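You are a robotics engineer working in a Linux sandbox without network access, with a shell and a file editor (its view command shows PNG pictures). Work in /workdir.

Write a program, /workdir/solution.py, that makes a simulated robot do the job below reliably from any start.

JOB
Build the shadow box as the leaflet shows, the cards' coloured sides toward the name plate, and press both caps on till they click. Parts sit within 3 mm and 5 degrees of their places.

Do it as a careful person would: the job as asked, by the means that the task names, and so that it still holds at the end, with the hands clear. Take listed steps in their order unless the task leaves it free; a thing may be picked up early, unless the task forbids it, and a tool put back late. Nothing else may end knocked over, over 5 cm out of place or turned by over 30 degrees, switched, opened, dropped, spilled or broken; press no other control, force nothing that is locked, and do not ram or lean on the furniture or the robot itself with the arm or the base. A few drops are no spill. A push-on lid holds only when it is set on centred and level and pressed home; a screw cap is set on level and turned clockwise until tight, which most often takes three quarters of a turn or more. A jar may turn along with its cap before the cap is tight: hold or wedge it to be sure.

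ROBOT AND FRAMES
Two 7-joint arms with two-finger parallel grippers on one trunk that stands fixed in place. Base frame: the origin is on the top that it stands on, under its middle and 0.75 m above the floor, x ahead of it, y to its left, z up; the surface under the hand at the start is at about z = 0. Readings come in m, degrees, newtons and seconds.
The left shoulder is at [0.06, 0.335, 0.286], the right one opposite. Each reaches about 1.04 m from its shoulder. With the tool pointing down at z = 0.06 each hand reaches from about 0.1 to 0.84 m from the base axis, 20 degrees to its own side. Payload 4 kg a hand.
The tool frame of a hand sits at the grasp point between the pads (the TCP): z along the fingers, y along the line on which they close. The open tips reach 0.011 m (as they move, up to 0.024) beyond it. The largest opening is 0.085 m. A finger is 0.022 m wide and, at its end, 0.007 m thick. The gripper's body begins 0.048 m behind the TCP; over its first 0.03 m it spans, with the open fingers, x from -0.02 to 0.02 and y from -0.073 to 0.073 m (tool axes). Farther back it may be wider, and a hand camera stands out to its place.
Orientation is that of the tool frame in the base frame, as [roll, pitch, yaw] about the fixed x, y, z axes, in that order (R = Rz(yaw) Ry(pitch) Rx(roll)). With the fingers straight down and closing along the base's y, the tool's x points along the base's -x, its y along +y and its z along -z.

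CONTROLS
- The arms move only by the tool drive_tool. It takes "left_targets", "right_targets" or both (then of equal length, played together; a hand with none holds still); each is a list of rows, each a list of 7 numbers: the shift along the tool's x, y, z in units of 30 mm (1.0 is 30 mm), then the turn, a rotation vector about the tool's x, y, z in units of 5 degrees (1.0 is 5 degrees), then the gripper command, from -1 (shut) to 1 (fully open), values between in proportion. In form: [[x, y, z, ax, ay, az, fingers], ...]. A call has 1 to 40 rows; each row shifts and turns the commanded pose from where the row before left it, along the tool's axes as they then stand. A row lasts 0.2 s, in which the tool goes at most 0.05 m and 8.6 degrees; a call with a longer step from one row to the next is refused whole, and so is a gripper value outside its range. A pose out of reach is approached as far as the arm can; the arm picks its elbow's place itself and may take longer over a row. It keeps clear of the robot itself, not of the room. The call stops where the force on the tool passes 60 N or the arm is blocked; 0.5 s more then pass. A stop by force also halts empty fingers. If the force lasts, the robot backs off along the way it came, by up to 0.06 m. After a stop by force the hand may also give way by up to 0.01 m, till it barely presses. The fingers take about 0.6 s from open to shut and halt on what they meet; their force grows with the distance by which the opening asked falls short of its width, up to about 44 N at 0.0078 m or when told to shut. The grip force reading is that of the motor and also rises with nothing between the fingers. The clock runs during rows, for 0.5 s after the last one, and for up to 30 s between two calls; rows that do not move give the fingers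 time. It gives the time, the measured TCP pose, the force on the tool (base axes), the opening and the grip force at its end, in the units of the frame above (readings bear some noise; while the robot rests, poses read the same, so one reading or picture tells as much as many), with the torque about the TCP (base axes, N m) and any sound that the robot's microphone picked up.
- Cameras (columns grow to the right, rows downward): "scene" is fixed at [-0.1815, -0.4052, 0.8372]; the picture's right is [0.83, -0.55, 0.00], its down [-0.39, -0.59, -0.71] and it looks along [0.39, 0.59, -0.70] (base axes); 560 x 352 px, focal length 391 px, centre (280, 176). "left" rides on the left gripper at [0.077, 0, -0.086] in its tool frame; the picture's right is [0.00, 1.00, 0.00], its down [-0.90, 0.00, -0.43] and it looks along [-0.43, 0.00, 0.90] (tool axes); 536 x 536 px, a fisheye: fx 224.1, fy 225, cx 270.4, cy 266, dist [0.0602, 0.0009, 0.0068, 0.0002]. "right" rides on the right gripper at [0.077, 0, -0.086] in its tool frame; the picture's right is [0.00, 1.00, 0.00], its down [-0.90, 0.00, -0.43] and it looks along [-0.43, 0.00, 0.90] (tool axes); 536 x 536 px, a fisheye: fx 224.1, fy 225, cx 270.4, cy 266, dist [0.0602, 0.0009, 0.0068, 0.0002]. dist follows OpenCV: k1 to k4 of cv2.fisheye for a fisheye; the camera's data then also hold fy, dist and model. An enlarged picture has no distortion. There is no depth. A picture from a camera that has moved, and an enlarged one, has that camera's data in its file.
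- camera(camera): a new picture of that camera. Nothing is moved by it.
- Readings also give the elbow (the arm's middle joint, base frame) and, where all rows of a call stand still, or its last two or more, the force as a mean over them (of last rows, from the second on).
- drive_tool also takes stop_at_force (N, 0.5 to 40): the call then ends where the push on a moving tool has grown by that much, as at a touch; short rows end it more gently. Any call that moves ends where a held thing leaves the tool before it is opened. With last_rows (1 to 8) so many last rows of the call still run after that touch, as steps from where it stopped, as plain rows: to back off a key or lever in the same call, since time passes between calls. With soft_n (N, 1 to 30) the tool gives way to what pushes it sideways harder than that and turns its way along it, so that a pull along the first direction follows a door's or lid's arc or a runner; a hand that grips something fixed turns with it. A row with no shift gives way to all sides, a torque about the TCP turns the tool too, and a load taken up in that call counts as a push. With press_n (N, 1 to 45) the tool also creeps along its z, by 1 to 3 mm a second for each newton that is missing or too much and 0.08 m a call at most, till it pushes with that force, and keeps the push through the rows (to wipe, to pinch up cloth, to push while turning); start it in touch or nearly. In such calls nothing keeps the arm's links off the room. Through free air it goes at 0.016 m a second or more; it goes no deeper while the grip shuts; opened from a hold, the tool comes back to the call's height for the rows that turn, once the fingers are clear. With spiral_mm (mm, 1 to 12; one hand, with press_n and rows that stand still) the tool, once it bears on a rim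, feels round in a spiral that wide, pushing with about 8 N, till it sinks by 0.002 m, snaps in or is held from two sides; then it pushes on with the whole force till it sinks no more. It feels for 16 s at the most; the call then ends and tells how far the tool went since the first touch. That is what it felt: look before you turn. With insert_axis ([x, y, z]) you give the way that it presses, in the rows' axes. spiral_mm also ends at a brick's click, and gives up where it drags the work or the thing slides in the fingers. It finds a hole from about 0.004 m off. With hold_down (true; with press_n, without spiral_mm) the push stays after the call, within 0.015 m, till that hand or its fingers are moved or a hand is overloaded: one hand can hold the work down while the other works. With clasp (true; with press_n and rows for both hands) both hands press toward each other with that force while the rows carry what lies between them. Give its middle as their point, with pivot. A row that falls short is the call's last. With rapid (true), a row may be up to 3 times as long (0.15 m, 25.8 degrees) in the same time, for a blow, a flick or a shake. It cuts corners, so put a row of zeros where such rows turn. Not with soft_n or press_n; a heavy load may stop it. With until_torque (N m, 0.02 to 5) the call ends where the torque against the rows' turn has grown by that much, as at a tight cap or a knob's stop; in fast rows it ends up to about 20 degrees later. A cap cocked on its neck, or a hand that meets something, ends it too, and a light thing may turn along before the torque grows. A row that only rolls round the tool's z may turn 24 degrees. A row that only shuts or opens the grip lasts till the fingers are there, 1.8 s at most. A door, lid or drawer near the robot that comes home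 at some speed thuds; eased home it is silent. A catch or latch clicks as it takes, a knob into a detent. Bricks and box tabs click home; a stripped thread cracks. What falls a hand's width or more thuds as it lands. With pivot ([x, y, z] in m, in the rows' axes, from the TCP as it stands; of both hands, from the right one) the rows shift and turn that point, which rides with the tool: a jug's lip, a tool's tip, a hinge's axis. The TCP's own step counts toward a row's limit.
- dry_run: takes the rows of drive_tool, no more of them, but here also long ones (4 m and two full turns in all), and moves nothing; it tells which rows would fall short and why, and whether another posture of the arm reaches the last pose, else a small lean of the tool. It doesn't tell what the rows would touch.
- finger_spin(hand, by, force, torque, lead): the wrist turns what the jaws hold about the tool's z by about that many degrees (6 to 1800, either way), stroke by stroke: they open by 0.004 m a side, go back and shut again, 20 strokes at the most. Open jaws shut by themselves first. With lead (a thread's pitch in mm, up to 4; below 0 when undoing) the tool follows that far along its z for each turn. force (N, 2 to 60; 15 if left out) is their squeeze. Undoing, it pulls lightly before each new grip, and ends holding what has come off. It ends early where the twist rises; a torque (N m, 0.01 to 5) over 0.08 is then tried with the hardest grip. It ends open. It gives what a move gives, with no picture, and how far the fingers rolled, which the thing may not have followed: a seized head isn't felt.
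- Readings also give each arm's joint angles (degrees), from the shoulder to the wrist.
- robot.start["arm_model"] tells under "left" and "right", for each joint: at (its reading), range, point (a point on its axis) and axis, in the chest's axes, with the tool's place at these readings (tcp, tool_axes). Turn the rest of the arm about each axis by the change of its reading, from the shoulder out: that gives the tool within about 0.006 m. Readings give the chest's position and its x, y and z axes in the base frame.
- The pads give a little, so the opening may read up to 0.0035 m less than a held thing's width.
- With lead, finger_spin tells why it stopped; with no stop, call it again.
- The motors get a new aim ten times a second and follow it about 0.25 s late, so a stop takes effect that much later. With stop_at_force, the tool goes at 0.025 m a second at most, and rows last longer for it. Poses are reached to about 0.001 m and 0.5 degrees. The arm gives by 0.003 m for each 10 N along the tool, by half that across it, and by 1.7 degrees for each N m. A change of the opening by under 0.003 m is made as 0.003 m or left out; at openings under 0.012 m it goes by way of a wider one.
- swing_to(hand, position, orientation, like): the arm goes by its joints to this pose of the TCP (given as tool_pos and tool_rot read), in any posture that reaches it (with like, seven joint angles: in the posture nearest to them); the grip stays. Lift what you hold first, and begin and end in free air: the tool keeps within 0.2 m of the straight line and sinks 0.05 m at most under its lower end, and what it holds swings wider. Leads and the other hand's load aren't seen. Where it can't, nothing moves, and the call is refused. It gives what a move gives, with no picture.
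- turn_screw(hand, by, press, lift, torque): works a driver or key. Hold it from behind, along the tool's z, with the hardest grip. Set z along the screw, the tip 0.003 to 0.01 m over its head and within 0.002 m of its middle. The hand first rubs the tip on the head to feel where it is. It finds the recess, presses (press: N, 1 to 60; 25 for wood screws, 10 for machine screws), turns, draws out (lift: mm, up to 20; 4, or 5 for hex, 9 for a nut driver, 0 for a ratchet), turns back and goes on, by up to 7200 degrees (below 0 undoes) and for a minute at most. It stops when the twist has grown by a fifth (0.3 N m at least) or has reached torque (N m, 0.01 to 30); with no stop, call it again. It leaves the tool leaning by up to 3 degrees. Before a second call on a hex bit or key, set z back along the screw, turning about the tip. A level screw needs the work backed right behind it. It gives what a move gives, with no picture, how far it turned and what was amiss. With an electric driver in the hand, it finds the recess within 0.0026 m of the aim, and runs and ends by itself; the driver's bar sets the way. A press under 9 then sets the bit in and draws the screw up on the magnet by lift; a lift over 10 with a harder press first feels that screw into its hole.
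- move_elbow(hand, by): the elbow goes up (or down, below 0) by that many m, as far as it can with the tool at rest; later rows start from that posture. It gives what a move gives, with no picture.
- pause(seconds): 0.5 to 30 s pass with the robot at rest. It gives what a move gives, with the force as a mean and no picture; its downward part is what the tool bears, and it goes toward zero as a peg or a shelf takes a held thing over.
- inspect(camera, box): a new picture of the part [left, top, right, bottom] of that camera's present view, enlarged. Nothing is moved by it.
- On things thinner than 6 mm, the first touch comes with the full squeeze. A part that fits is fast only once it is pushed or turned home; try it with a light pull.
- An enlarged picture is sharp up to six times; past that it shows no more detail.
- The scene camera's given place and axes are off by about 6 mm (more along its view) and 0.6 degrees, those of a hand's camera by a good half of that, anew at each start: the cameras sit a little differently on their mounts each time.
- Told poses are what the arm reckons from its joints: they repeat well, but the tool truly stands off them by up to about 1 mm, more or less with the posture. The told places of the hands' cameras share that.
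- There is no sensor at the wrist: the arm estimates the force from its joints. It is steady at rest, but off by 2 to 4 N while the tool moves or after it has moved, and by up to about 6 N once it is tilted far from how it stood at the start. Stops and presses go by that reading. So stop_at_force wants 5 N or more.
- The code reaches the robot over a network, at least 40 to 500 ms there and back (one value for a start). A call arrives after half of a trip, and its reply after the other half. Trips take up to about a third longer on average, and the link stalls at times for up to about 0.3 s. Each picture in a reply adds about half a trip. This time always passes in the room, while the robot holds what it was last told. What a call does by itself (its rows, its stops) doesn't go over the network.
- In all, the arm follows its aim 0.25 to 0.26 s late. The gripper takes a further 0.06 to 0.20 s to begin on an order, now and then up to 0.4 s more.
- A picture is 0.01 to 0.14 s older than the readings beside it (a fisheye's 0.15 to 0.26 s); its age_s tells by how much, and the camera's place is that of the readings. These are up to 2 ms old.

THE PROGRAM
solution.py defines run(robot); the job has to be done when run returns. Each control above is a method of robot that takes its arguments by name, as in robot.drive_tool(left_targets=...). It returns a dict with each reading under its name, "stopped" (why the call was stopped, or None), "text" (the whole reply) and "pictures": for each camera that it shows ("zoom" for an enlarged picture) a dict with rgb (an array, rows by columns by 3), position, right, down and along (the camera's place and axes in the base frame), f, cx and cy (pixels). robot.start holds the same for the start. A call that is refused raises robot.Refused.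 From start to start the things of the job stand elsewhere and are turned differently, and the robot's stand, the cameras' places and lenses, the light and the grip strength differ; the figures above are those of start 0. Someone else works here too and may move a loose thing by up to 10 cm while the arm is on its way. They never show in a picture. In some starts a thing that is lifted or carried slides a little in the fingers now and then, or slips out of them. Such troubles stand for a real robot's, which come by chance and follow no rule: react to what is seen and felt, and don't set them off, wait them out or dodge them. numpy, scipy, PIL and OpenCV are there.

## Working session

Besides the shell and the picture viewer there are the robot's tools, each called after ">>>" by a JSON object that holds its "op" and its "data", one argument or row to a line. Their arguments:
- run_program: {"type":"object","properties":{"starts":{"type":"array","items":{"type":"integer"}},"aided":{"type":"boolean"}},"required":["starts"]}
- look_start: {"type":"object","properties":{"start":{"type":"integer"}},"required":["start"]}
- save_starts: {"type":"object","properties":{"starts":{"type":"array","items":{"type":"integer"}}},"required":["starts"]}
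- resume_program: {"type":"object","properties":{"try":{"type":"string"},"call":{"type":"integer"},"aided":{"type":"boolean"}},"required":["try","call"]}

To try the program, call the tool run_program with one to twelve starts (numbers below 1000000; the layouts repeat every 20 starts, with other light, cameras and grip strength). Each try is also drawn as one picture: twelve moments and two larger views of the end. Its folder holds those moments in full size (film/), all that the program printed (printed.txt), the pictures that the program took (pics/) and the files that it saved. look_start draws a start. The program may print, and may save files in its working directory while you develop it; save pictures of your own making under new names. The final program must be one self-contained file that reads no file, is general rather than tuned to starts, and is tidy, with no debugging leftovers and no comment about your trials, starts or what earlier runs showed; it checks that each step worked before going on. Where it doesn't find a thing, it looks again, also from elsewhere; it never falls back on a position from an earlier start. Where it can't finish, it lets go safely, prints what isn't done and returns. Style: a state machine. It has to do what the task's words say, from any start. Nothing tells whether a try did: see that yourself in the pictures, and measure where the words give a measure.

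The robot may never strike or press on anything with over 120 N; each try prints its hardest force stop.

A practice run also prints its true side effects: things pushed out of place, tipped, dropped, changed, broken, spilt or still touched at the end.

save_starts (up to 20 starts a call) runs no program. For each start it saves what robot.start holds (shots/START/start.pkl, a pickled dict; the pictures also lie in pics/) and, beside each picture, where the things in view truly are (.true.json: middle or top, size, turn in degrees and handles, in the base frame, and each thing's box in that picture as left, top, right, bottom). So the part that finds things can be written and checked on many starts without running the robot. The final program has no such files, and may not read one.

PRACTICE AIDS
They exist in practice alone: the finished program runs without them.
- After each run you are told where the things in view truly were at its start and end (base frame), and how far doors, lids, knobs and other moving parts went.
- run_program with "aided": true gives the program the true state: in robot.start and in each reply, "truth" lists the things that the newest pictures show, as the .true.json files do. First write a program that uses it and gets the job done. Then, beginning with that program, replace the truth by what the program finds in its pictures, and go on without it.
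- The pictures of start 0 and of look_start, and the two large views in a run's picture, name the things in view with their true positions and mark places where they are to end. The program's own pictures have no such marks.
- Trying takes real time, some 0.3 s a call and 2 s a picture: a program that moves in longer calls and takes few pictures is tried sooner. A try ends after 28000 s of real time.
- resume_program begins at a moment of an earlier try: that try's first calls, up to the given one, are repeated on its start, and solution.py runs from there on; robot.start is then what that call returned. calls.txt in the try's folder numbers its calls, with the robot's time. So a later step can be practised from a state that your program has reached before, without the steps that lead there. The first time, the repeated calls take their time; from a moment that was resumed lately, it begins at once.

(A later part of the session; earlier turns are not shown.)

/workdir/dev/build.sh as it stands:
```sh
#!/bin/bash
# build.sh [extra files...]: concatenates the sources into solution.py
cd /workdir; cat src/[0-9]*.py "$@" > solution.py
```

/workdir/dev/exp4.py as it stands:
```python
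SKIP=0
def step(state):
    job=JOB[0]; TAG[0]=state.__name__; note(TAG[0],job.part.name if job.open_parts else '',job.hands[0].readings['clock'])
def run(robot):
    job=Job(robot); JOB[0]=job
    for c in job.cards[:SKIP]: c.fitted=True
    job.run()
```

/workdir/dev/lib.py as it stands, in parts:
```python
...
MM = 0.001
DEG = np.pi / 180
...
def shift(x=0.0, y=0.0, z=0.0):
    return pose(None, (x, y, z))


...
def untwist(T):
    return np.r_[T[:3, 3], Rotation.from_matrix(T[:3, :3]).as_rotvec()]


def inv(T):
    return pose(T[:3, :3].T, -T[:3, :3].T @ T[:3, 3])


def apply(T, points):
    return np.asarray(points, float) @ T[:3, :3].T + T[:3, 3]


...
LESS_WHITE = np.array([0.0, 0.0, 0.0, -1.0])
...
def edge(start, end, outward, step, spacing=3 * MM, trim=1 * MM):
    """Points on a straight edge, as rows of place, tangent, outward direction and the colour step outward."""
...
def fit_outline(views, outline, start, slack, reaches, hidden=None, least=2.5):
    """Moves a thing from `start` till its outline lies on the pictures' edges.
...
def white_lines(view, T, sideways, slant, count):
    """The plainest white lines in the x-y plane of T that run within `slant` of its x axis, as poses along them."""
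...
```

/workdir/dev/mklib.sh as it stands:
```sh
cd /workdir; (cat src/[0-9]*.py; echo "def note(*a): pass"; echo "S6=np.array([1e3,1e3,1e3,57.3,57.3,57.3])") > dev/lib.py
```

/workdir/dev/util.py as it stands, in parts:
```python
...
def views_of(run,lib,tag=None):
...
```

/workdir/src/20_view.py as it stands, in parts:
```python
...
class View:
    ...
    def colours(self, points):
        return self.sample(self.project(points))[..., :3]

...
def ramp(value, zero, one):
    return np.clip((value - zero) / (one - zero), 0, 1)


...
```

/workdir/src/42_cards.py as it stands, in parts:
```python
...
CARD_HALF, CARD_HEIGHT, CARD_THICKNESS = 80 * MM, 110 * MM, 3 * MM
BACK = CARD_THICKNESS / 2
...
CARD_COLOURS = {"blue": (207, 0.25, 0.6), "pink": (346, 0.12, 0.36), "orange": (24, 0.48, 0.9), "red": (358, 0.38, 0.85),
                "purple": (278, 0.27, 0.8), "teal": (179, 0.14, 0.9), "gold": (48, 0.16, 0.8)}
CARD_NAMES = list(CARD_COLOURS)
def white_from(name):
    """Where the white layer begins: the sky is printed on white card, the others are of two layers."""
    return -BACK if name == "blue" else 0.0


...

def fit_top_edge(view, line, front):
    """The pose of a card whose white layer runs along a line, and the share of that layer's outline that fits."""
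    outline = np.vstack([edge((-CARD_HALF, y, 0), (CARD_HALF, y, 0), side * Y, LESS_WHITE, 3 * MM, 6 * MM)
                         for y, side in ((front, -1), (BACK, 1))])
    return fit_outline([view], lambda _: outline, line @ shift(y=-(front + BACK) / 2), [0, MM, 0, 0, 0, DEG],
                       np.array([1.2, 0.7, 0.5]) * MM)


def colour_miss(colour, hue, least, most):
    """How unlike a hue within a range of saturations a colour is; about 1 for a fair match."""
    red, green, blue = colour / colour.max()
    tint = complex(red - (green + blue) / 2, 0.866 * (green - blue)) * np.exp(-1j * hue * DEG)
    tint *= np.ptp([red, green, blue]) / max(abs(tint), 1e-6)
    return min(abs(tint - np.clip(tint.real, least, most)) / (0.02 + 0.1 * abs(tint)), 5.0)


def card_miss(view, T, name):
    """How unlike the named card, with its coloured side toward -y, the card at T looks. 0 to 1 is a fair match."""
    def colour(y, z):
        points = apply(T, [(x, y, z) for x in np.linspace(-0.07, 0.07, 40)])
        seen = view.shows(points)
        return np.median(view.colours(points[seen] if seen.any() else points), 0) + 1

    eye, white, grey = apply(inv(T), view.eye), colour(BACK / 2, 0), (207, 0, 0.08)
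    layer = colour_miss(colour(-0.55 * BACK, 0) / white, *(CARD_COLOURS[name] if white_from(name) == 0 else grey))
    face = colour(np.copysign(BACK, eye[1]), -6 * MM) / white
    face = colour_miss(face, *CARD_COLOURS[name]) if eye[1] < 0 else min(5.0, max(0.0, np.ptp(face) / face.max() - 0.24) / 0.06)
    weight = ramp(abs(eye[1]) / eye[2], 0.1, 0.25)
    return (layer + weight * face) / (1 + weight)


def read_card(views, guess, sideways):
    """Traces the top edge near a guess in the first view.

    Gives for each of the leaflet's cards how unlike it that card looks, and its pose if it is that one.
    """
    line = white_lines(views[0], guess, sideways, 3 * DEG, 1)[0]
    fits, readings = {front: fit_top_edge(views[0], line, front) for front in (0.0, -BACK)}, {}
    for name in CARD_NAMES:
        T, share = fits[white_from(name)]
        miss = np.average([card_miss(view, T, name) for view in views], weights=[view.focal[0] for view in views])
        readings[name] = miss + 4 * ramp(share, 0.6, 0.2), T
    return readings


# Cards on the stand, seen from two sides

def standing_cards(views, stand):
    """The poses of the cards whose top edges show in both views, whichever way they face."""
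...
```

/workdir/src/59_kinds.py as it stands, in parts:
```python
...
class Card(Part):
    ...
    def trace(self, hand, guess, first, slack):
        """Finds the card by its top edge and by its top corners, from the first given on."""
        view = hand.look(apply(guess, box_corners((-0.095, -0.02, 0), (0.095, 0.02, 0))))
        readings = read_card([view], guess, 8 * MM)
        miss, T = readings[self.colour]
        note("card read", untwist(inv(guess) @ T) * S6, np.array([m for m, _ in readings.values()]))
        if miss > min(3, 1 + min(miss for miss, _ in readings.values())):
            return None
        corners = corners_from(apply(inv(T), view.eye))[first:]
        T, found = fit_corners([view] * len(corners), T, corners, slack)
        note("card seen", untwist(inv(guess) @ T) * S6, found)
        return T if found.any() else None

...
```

View /tmp/m.png

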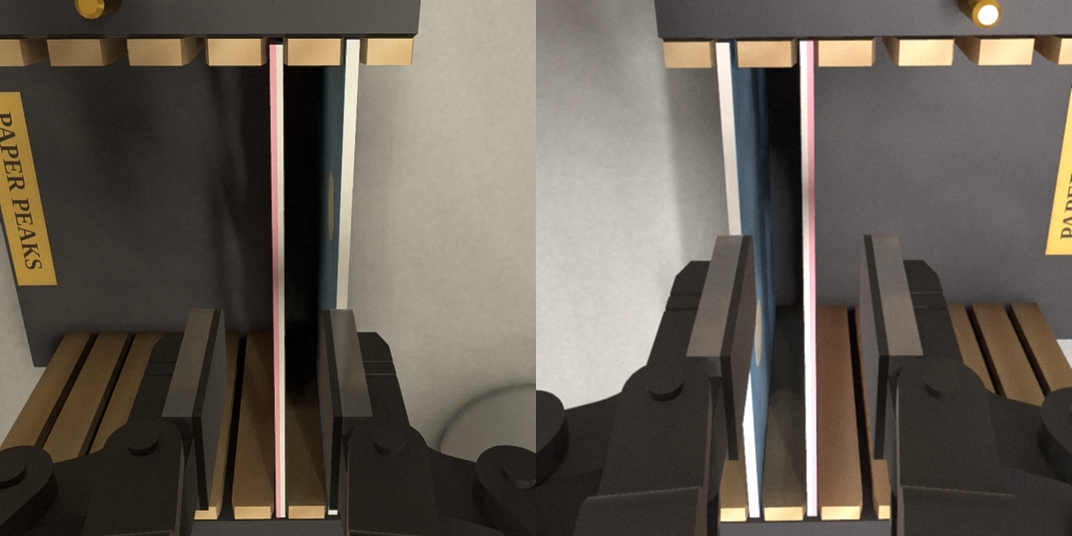

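```bash
cd /workdir; cat > dev/ed.py <<'E'
def sub(path,old,new):
    path='/workdir/'+path; s=open(path).read(); assert s.count(old)==1,(path,old,s.count(old)); open(path,'w').write(s.replace(old,new))
def between(path,a,b,new):
    path='/workdir/'+path; s=open(path).read(); i=s.index(a); j=s.index(b,i) if b else len(s); open(path,'w').write(s[:i]+new+s[j:])
E
python - <<'E'
import sys; sys.path.insert(0,'dev'); from ed import *
P='src/42_cards.py'
between(P,'def fit_top_edge','def colour_miss','''def fit_top_edge(view, guess, front):
    """Moves a card sideways till the white layer of its top edge fits. Gives the pose and the share that fits."""
    outline = np.vstack([edge((-CARD_HALF, y, 0), (CARD_HALF, y, 0), side * Y, LESS_WHITE, 3 * MM, 6 * MM)
                         for y, side in ((front, -1), (BACK, 1))])
    return fit_outline([view], lambda _: outline, guess, [0, MM, 0, 0, 0, DEG], np.array([0.8, 0.6, 0.5]) * MM)


''')
between(P,'    fits, readings = {front','\n\n# Cards on the stand','''    fits = {front: [fit_top_edge(views[0], line @ shift(y=y), front) for y in (-BACK / 2, 0)] for front in (0.0, -BACK)}

    def reading(name, T, share):
        miss = np.average([card_miss(view, T, name) for view in views], weights=[view.focal[0] for view in views])
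        return miss + 4 * ramp(share, 0.8, 0.3), T

    return {name: min((reading(name, *fit) for fit in fits[white_from(name)]), key=lambda pair: pair[0]) for name in CARD_NAMES}
''')
between(P,'    eye, white, grey = apply','    face = colour(','''    eye, white = apply(inv(T), view.eye), colour(BACK / 2, 0)
    layer = colour(-0.55 * BACK, 0) / white
    layer = colour_miss(layer, *CARD_COLOURS[name]) if white_from(name) == 0 else min(5.0, np.abs(np.log(layer)).max() / 0.05)
''')
sub('src/59_kinds.py',"if miss > min(3, 1 + min(miss for miss, _ in readings.values())):","if miss > min(4, 1.5 + min(miss for miss, _ in readings.values())):")
E
dev/mklib.sh; python dev/t_trace.py pick runs/015_start{0,1,5,8,12,19} | cut -c1-150 | sed 's/read \[[^]]*\]//' ; python dev/t_trace.py seat runs/015_start{0,1,5,8,12,19} | sed 's/read \[[^]]*\]//'
```

```text
015_start0 13 blue l0  [0.1 7.3 7.6 7.6 7.6 7.6 3.2] | seen [ 0.9 -0.6 0.1 0. -0.  0. ] [TT]
015_start0 18 pink l0  [5. 0.2 5. 3.1 5. 5. 5. ] | seen [ 0.1 -0.2 0.1 -0. -0. -0.1] [TT]
015_start0 23 oran l0  [8.1 7.4 2.4 5.8 7.4 7.4 5.4] | seen [ 0.5 -0.4 -0.  0.  0. -0.4] [TT]
015_start0 28 red l15  [7.1 3.3 3.3 0. 5. 5. 5. ] | seen [-0.2 -0.5 -0. -0. -0. -0.1] [TT]
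015_start0 33 purp l0  [6.2 5. 5. 5. 0.6 5. 5. ] | seen [ 0.8 -0.7 -0.2 0.  0.1 -0. ] [TT]
015_start0 38 teal l15  [7.4 5. 5. 5. 5. 1.2 5. ] | seen [ 0.6 -1.1 0.  0.  0. -0.3] [TT]
015_start0 43 gold l0  [7.2 5. 2.6 5. 5. 5. 0.4] | seen [ 0.5 -0.6 0.1 -0. -0. -0.7] [TT]
015_start1 13 blue l0  [0.2 7.4 7.4 7.4 7.4 7.4 7.4] | seen [-0.3 1.  0.  0.  0. -0. ] [TT]
015_start1 21 pink l0  [5. 0.2 5. 3.3 5. 5. 5. ] | seen [ 0.3 0.4 0.1 0.  0. -0.1] [TT]
015_start1 26 oran l0  [7. 5. 0.1 3.3 5. 5. 3.2] | seen [ 0.5 0.4 0.1 0.  0.1 -0. ] [TT]
015_start1 30 oran l0  [6.6 5.6 3.4 6.7 8. 8. 5. ] | seen [ 1.2 1.7 -0.  0.  0. -0.4] [T F]
015_start1 34 oran l0  [7.4 5.2 0.2 3.6 5.2 5.2 3.3] | seen [ 2.8 1.6 -0.  0.  0. -0.8] [T F]
015_start5 13 blue l0  [0.7 7.4 7.4 7.4 7.4 7.4 4.1] | seen [-0.1 -0.2 -0.1 0. -0.  0.1] [TT]
015_start5 21 pink l0  [5. 0.2 5. 3.3 5. 5. 5. ] | seen [-0.3 -0.1 0.1 0. -0.1 0.1] [TT]
015_start5 25 pink l0  [5. 0.2 5. 3.4 5. 5. 5. ] | seen [-0.1 -0.4 0.2 0. -0.1 0.2] [TT]
015_start5 30 oran l0  [6.8 5. 0. 3.4 5. 5. 3.2] | seen [-0.2 0.3 0.3 0. -0.1 0.2] [TT]
015_start5 35 red l0  [6.8 3.3 3.2 0.1 5. 5. 5. ] | seen [-0.1 0.3 0.3 0. -0.1 0.2] [TT]
015_start5 40 purp l0  [7.4 5. 5. 5. 0.8 5. 5. ] | seen [-0.7 0.  0.2 -0.  0.1 0.2] [TT]
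015_start5 45 teal l0  [7.1 5. 5. 5. 5. 0.8 5. ] | seen [-0.1 0.2 0.1 0. -0.  0.2] [TT]
015_start5 50 gold l0  [7.2 5. 2.4 5. 5. 5. 0.6] | seen [ 0.3 -0.5 0.1 -0.  0.  0. ] [TT]
015_start8 13 blue l0  [0.4 7.4 7.4 7.4 7.4 7.4 7.4] | seen [ 0.7 -0.1 0.1 -0.  0.  0.1] [TT]
015_start8 18 pink l0  [5. 0.3 5. 3.7 5. 5. 5. ] | seen [ 0.3 -1.4 -0.1 0. -0.  0.3] [TT]
015_start8 23 oran l0  [7.2 5. 0.1 3.2 5. 5. 3.3] | seen [ 0.2 -1.1 0.1 -0.  0.  0.3] [TT]
015_start8 27 oran l0  [7.2 4.8 0.1 3.2 5. 5. 3.2] | seen [ 0.1 -0.3 0.2 -0.  0.1 0. ] [TT]
015_start12 13 blue l0  [0.1 7.4 7.4 7.4 7.4 7.4 7.4] | seen [ 0.  0.2 0.1 -0. -0. -0. ] [TT]
015_start12 18 pink l0  [3.9 0.1 5. 5. 5. 5. 4.7] | seen [-0.1 -0.3 0.3 0.  0.1 -0.1] [TT]
015_start12 23 oran l0  [6.6 5. 0. 3.3 5. 5. 3.2] | seen [ 0.1 0.1 0.7 -0.  0.3 0.1] [TT]
015_start12 28 red l15  [7.4 3.4 3.3 0. 5. 5. 5. ] | seen [-0.3 -0.4 0.3 0.  0.2 -0.1] [TT]
015_start12 39 purp l0  [7.4 5. 5. 5. 1.3 5. 5. ] | seen [-0.1 0.1 0.1 -0.  0.  0. ] [TT]
015_start12 44 teal l0  [7.3 5. 5. 5. 5. 1.2 5. ] | seen [-0.1 -0.3 0.4 0.  0.2 -0. ] [TT]
015_start12 49 gold l0  [7.1 5. 2.4 5. 5. 5. 0.5] | seen [ 0. -0.4 -0. -0.  0.  0. ] [T F]
015_start19 13 blue l0  [0.5 7.4 7.4 7.4 7.4 7.4 7.4] | seen [-0.3 0.5 -0.  0.  0. -0. ] [TT]
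015_start0 17 blue l0  [1.9 7.5 7.5 7.5 7.5 7.5 7.5] | seen [ 0. -0.4 0.5 -0. -0. -0. ] [T]
015_start0 22 pink l0  [5. 0.4 5. 3.2 5. 5. 5. ] | seen [ 0.  1.7 0.1 0. -0.  0. ] [T]
015_start0 27 oran l1  [5. 5. 0.1 3.3 5. 5. 3.2] | seen [-0.  0.5 0.3 -0. -0. -0.2] [T]
015_start0 32 red l13  [5. 3.4 3. 0.3 5. 5. 5. ] | seen [-0.  1.  0.2 -0. -0. -0.3] [T]
015_start0 37 purp l0  [6. 5.8 5.8 5.8 1.7 5.8 5.8] | seen [-0.  0.6 -0.  0.  0. -0. ] [T]
015_start0 42 teal l14  [5. 5. 5. 5. 5. 0.2 5. ] | seen [-0.  0.5 -1.  0.  0. -0.6] [T]
015_start0 47 gold l1  [6.3 5.6 2.9 5.6 5.6 5.6 1.5] | seen [-0.  0.6 0.4 -0. -0. -0.1] [T]
015_start1 20 blue l3  [0. 7.4 7.4 7.4 7.4 7.4 7.4] | seen [-0. -0.2 1.5 0.  0. -0. ] [T]
015_start1 25 pink l0  [3.6 0.5 5. 5. 5. 5. 4.1] | seen [-0.  0.2 1.1 0.  0. -0.1] [T]
015_start5 20 blue l2  [0.1 7.4 7.4 7.4 7.4 7. 7.4] | seen [-0.  0.6 1.  0.  0. -0. ] [T]
015_start5 29 pink l0  [5. 0.1 5. 3.7 5. 5. 4.9] | seen [ 0.  0.3 0.6 -0. -0. -0.1] [T]
015_start5 34 oran l0  [5. 5. 0.1 3.3 5. 5. 3.2] | seen [ 0. -0.1 0.4 0. -0.  0.2] [T]
015_start5 39 red l1  [5. 3.2 3.3 0.1 5. 5. 5. ] | seen [ 0.  0.2 0.5 0. -0.  0. ] [T]
015_start5 44 purp l1  [5. 5. 5. 5. 0.9 5. 5. ] | seen [-0.  0.4 0.  0.  0. -0. ] [T]
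015_start5 49 teal l1  [5.5 5. 5. 5. 5. 1.1 5. ] | seen [ 0.  0.  0.6 0. -0.  0.1] [T]
015_start5 54 gold l1  [5. 5. 2.5 5. 5. 5. 0.5] | seen [-0. -0.6 0.4 -0.  0.  0. ] [T]
015_start8 17 blue l1  [2.7 7.6 7.6 7.6 7.6 7.6 7.6] | seen [-0. -0.1 1.4 0.  0. -0. ] [T]
015_start8 22 pink l0  [5. 0.5 5. 3.2 5. 5. 5. ] | seen [-0. -0.4 0.6 -0.  0.  0.1] [T]
015_start8 31 oran l1  [5. 5. 0. 3.4 5. 5. 3.1] | seen [-0.  0.4 -0. -0. -0. -0.1] [T]
015_start12 17 blue l0  [0. 7.4 7.4 7.4 7.4 7.4 7.4] | seen [ 0. -0.1 1. -0. -0. -0. ] [T]
015_start12 22 pink l2  [3. 0.5 5. 5. 5. 5. 5. ] | seen [-0.  0.1 0.4 0.  0. -0.1] [T]
015_start12 27 oran l0  [5. 5. 0.2 3.6 5. 5. 2.9] | seen [-0.  0.4 0.5 -0.  0.  0. ] [T]
015_start12 38 red l13  [6.2 2.7 3.1 0.1 5. 5. 5. ] | seen [ 0.  0.6 0.1 -0.  0.  0.2] [T]
015_start12 43 purp l1  [5. 5. 5. 5. 0.9 5. 5. ] | seen [-0. -0.2 0.6 0.  0. -0. ] [T]
015_start12 48 teal l1  [5.2 5. 5. 5. 5. 1. 5. ] | seen [-0.  0.5 0.2 -0.  0.  0.2] [T]
015_start12 53 gold l0  [5. 5. 2.6 5. 5. 5. 0.4] | seen [-0.  0.2 1.1 -0.  0.  0.1] [T]
```

```bash
cd /workdir; cat > /tmp/t2.py <<'E'
import sys; sys.path.insert(0,'dev')
from util import *; import lib; from lib import *
np.set_printoptions(suppress=True,linewidth=200,precision=1)
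for run,i in (('015_start0',17),('015_start8',17),('015_start0',23),('015_start0',37)):
    v=views_of('runs/'+run,lib)[i]; j=v.meta['job']; T=j['frame']@j['seat'] if v.tag!='pick' else j['part']['pose']; n=j['part']['colour']
    line=white_lines(v,T,8*MM,3*DEG,1)[0]
    print(run,n,apply(inv(T),v.eye)*1e3,untwist(inv(T)@line)[[1,5]]*[1e3,57.3])
    for y in (-BACK/2,0):
        F,sh=fit_top_edge(v,line@shift(y=y),white_from(n)); print('   ',untwist(inv(T)@F)[[1,5]]*[1e3,57.3],sh,card_miss(v,F,n))
    for y in np.arange(-2.5,2.6,.5): print(y,np.median(v.colours(apply(F,[(x,y*MM,0) for x in np.linspace(-.07,.07,40)])),0).round(),end='; ')
    print()
E
python /tmp/t2.py
```

```text
015_start0 blue [-99.9   3.1 150.9] [-0.2  0. ]
    [-0.4 -0. ] 0.6 0.26449254155158997
    [-0.4 -0. ] 0.6 0.26033690571784973
-2.5 [35. 29. 22.]; -2.0 [28. 27. 21.]; -1.5 [122. 120. 112.]; -1.0 [220. 212. 191.]; -0.5 [222. 211. 185.]; 0.0 [224. 213. 187.]; 0.5 [224. 212. 186.]; 1.0 [223. 211. 184.]; 1.5 [217. 206. 181.]; 2.0 [155. 147. 128.]; 2.5 [82. 75. 63.]; 
015_start8 blue [ 99.1   2.7 147.1] [0.1 0. ]
    [-0.1 -0. ] 0.5 0.3147335946559906
    [-0.1 -0. ] 0.5 0.31431111693382263
-2.5 [36. 32. 30.]; -2.0 [36. 34. 35.]; -1.5 [108. 110. 108.]; -1.0 [186. 182. 175.]; -0.5 [195. 189. 179.]; 0.0 [195. 189. 177.]; 0.5 [196. 188. 177.]; 1.0 [195. 188. 177.]; 1.5 [189. 182. 171.]; 2.0 [142. 133. 121.]; 2.5 [76. 73. 62.]; 
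015_start0 orange [-100.1    3.1  139.3] [ 0.3 -0.4]
    [-0.4 -0.4] 0.5 0.04928199070389866
    [-0.3 -0.4] 0.5 0.07688574476352286
-2.5 [168. 151. 114.]; -2.0 [169. 124.  74.]; -1.5 [189. 115.  56.]; -1.0 [202. 115.  57.]; -0.5 [199. 129.  88.]; 0.0 [219. 173. 147.]; 0.5 [219. 207. 181.]; 1.0 [213. 201. 177.]; 1.5 [184. 173. 152.]; 2.0 [114. 102.  85.]; 2.5 [91. 71. 45.]; 
015_start0 purple [-99.4   3.7 150.8] [ 1.3 -0.2]
    [ 0.6 -0. ] 0.7 0.8509403093784385
    [ 0.9 -0.3] 0.61 0.8306804571996977
-2.5 [44. 35. 31.]; -2.0 [69. 45. 52.]; -1.5 [129.  91. 135.]; -1.0 [146.  98. 157.]; -0.5 [145. 106. 150.]; 0.0 [240. 228. 232.]; 0.5 [255. 254. 248.]; 1.0 [254. 252. 232.]; 1.5 [204. 192. 174.]; 2.0 [69. 60. 47.]; 2.5 [59. 51. 40.]; 
```

```bash
cd /workdir; python - <<'E'
import sys; sys.path.insert(0,'dev'); from ed import *
P='src/42_cards.py'
sub(P,"[0, MM, 0, 0, 0, DEG], np.array([0.8, 0.6, 0.5]) * MM)","[0, MM, 0, 0, 0, DEG], [MM] * 3)")
sub(P,"ramp(share, 0.8, 0.3)","ramp(share, 0.7, 0.2)")
E
dev/mklib.sh; cat > /tmp/f.py <<'E'
import sys,re
N=['blue','pink','oran','red','purp','teal','gold']
for l in sys.stdin:
    m=re.findall(r'\[([^]]*)\]',l); v=[float(x) for x in m[1].split()]; i=N.index(l.split()[2]); own=v[i]; oth=min(v[:i]+v[i+1:])
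    if own>1.0 or oth<2 or 'F' in l or 'seen' not in l: print(l.strip()[:150])
E
python dev/t_trace.py pick runs/015_start{0,1,5,8,12,19} | python /tmp/f.py; echo; python dev/t_trace.py seat runs/015_start{0,1,5,8,12,19} | python /tmp/f.py; echo;  python dev/t_trace.py held runs/015_start{0,1,5,8,12,19} | cut -c1-130
```

```text
015_start0 13 blue l0 read [ 0. -0.6 0.  0.  0.  0. ] [0.1 6. 6.6 6.6 6.6 6.6 1.9] | seen [ 0.9 -0.6 0.1 0. -0.  0. ] [TT]
015_start0 38 teal l15 read [-0. -1.  0.  0.  0. -0.4] [5.2 5. 5. 5. 5. 1.2 5. ] | seen [ 0.6 -1.  0.  0.  0. -0.4] [TT]
015_start1 30 oran l0 read [-0.  1.6 0.  0.  0. -0.7] [3.8 5.6 0.8 3.9 5.6 5.6 3.9] | seen [ 4.1 1.5 -0.  0.  0. -0.7] [T F]
015_start1 34 oran l0 read [-0.  1.7 0.  0.  0. -0.8] [5. 5. 0. 3.4 5. 5. 3.2] | seen [ 2.8 1.6 -0.  0.  0. -0.8] [T F]
015_start12 39 purp l0 read [0. 0.1 0. 0. 0. 0. ] [6.4 5. 5. 5. 1.3 5. 5. ] | seen [-0.1 0.1 0.1 -0.  0.  0. ] [TT]
015_start12 44 teal l0 read [ 0. -0.3 0.  0.  0. -0. ] [6.4 5. 5. 5. 5. 1.2 5. ] | seen [-0.1 -0.3 0.4 0.  0.2 -0. ] [TT]
015_start12 49 gold l0 read [-0. -0.4 0.  0.  0.  0. ] [5.9 5. 2.4 5. 5. 5. 0.5] | seen [ 0. -0.4 -0. -0.  0.  0. ] [T F]

015_start5 49 teal l1 read [0. 0. 0. 0. 0. 0.1] [5. 5. 5. 5. 5. 1.1 5. ] | seen [ 0.  0.  0.6 0. -0.  0.1] [T]

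015_start0 15 blue l0 held [ 0.5 -0.1 2.5 -0.1 -0.6 -0. ] [TT F] 1.0 bottom [ 1.7 -0.2 1.8]
015_start0 20 pink l0 held [ 0.1 -0.1 0.4 -0.1 -0.4 0. ] [TT F] 1.0 bottom [ 0.9 -0.3 -0. ]
015_start0 25 oran l1 held [ 0.5 -0.  2.2 -0.1 -0.5 0. ] [TT F] 1.0 bottom [ 1.5 -0.3 1.7]
015_start0 30 red l15 held [ 0.1 -0.1 1.1 0. -1.9 -0.1] [TT F] 0.9565217391304348 bottom [ 3.5 0. -0.1]
015_start0 35 purp l0 held [ 0.5 -0.  2.2 -0.1 -0.6 0.1] [TT F] 0.994413407821229 bottom [ 1.5 -0.3 1.6]
015_start0 40 teal l15 held [ 0.2 -0.1 2.8 0.1 -1.9 -0.2] [TT F] 1.0 bottom [3.6 0.1 1.6]
015_start0 45 gold l0 held [ 0.2 -0.  0.9 -0.1 -0.5 0. ] [TT F] 0.9888888888888889 bottom [ 1.1 -0.3 0.4]
015_start1 15 blue l0 held [-0.3 0.3 1.8 -0.1 0.7 -0.2] [TT F] 1.0 bottom [-1.6 -0.1 1.1]
015_start1 18 blue l4 held [ 0.1 0.2 -0.4 0.1 -0.7 -0.2] [TT F] 1.0 bottom [1.4 0.1 0.3]
015_start1 23 pink l0 held [ 0.1 0.3 -0.4 -0.1 0.6 -0.2] [TT F] 0.9951219512195122 bottom [-1. -0.2 -1. ]
015_start1 36 oran l0 held [-0.1 0.3 0.3 -0.  2.4 -0.3] [T F F] 0.5217391304347826 bottom [-4.5 0. -2.2]
015_start1 38 oran l0 held [-0.1 0.3 0.3 0.  2.4 -0.3] [T F F] 0.5169082125603864 bottom [-4.5 0. -2.2]
015_start1 40 oran l0 held [-0.1 0.3 0.3 0.  2.4 -0.2] [T F F] 0.5217391304347826 bottom [-4.5 0.1 -2.2]
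015_start1 42 oran l0 held [-0.1 0.3 0.3 0.  2.4 -0.3] [T F F] 0.5169082125603864 bottom [-4.5 0. -2.2]
015_start1 44 oran l0 held [-0.1 0.3 0.3 0.  2.4 -0.2] [T F F] 0.5217391304347826 bottom [-4.5 0.1 -2.2]
015_start5 15 blue l0 held [-0.3 0.1 1.2 -0.1 -2.  0. ] [TT F] 1.0 bottom [ 3.3 -0.1 3.3]
015_start5 18 blue l2 held [ 0.  0.1 -0. -0.3 0.3 -0. ] [TT F] 1.0 bottom [-0.6 -0.4 -0.4]
015_start5 27 pink l0 held [ 0.4 0.  1.2 -0. -0.4 0.1] [TT F] 1.0 bottom [ 1.2 -0.2 0.7]
015_start5 32 oran l0 held [-0.2 -0. -0.7 -0. -0.3 0.1] [TT F] 1.0 bottom [ 0.3 -0.2 -1. ]
015_start5 37 red l0 held [ 0.1 0.  0.1 -0. -0.4 0.2] [TT F] 0.9951690821256038 bottom [ 0.7 -0.2 -0.2]
015_start5 42 purp l0 held [-0.1 0.  0.4 0.  0.3 0.1] [TT F] 1.0 bottom [-0.7 0.2 0.1]
015_start5 47 teal l0 held [-0.1 -0. -0.2 -0. -0.4 0.2] [TT F] 0.9855072463768116 bottom [ 0.6 -0.2 -0.6]
015_start5 52 gold l0 held [ 0.1 0.1 -0.4 -0.  0.3 -0.1] [TT F] 1.0 bottom [-0.4 -0.1 -0.8]
015_start8 15 blue l0 held [ 0.3 -0. -1.1 -0. -1.1 0. ] [TT F] 1.0 bottom [2.3 0. 0.1]
015_start8 20 pink l1 held [ 0. -0.2 -0.1 0.  0.3 0.4] [TT F] 1.0 bottom [-0.6 0.2 -0.5]
015_start8 29 oran l0 held [-0.1 -0.  0.3 0.1 0.4 0.1] [TT F] 1.0 bottom [-0.9 0.2 -0.1]
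015_start12 15 blue l0 held [-0.1 -0.1 -0.5 0. -0.5 -0.1] [TT F] 1.0 bottom [ 0.8 0.1 -1. ]
015_start12 20 pink l0 held [-0.1 -0.  1.1 0.  1. -0.2] [TT F] 1.0 bottom [-2. -0.1 0.4]
015_start12 25 oran l0 held [ 0.  0. -0.1 0.1 0.3 -0.1] [TT F] 1.0 bottom [-0.5 0.1 -0.4]
015_start12 30 red l15 held [-0.1 -0.1 1.4 -0.  1.6 -0.1] [TT F] 0.9012345679012346 bottom [-2.9 -0.2 0.4]
015_start12 33 red l17 held [ 0.  0.1 -0.5 -0.1 0.9 -0.1] [TT F] 0.8607594936708861 bottom [-1.6 -0.2 -1. ]
015_start12 36 red l11 held [ 0.2 0. -1.8 -0. -1.9 -0.2] [TT F] 1.0 bottom [ 3.5 -0.1 -0.5]
015_start12 41 purp l0 held [-0.1 0.  0.4 0.  0.3 -0.1] [TT F] 1.0 bottom [-0.7 -0.  0.1]
015_start12 46 teal l0 held [-0.2 -0.1 1.2 0.1 1. -0.2] [TT F] 0.993421052631579 bottom [-2. -0.  0.5]
015_start12 51 gold l0 held [-0.2 0.  0.7 0.1 0.3 -0.1] [TT F] 1.0 bottom [-0.8 0.1 0.4]
015_start19 15 blue l0 held [-0.3 0.1 -1.1 -0.1 2.3 0.1] [TT F] 1.0 bottom [-4.5 -0.1 1.5]
015_start19 18 blue l3 held [ 0.  0.2 0. -0.2 -0.1 0.1] [T F F] 0.9841269841269841 bottom [ 0.3 -0.2 -0.1]
015_start19 21 blue l3 held [ 0.  0.1 0.1 -0.2 -0.2 0. ] [TT F] 1.0 bottom [ 0.4 -0.3 -0.2]
015_start19 24 blue l2 held [ 0.  0.1 0.1 -0.2 -0.3 0.1] [TT F] 1.0 bottom [ 0.5 -0.3 -0.1]
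015_start19 27 blue l2 held [ 0.  0.1 0.2 -0.2 -0.1 0. ] [TT F] 0.992 bottom [ 0.2 -0.2 0.1]
015_start19 30 blue l3 held [-0.  0.1 -0.1 -0.1 -0.7 0. ] [TT F] 1.0 bottom [ 1.2 -0.1 -0.9]
015_start19 33 blue l1 held [ 0.  0.1 0.2 -0.1 -0.1 0.1] [TT F] 1.0 bottom [ 0.2 -0.2 0.1]
```

```bash
cd /workdir; dev/build.sh dev/debug.py dev/exp4.py; python dev/smoke.py 8 2>&1 | tail -3; python dev/smoke.py 12 0.1 1 2>&1 | tail -4;  python dev/smoke.py 3 0.15 2 2>&1 | tail -4
```

```text
The shadow box is built, and both caps have clicked.
smoke ok 9
teal card: it catches on the mouth of its slot
teal card: the frame isn't where it was
The shadow box is built, and both caps have clicked.
smoke ok 11
orange card: it isn't where it was
orange card: something is in the fingers' way
Not fitted: orange card, red card, purple card, teal card, gold card, roof, first cap, second cap
smoke ok 6
```

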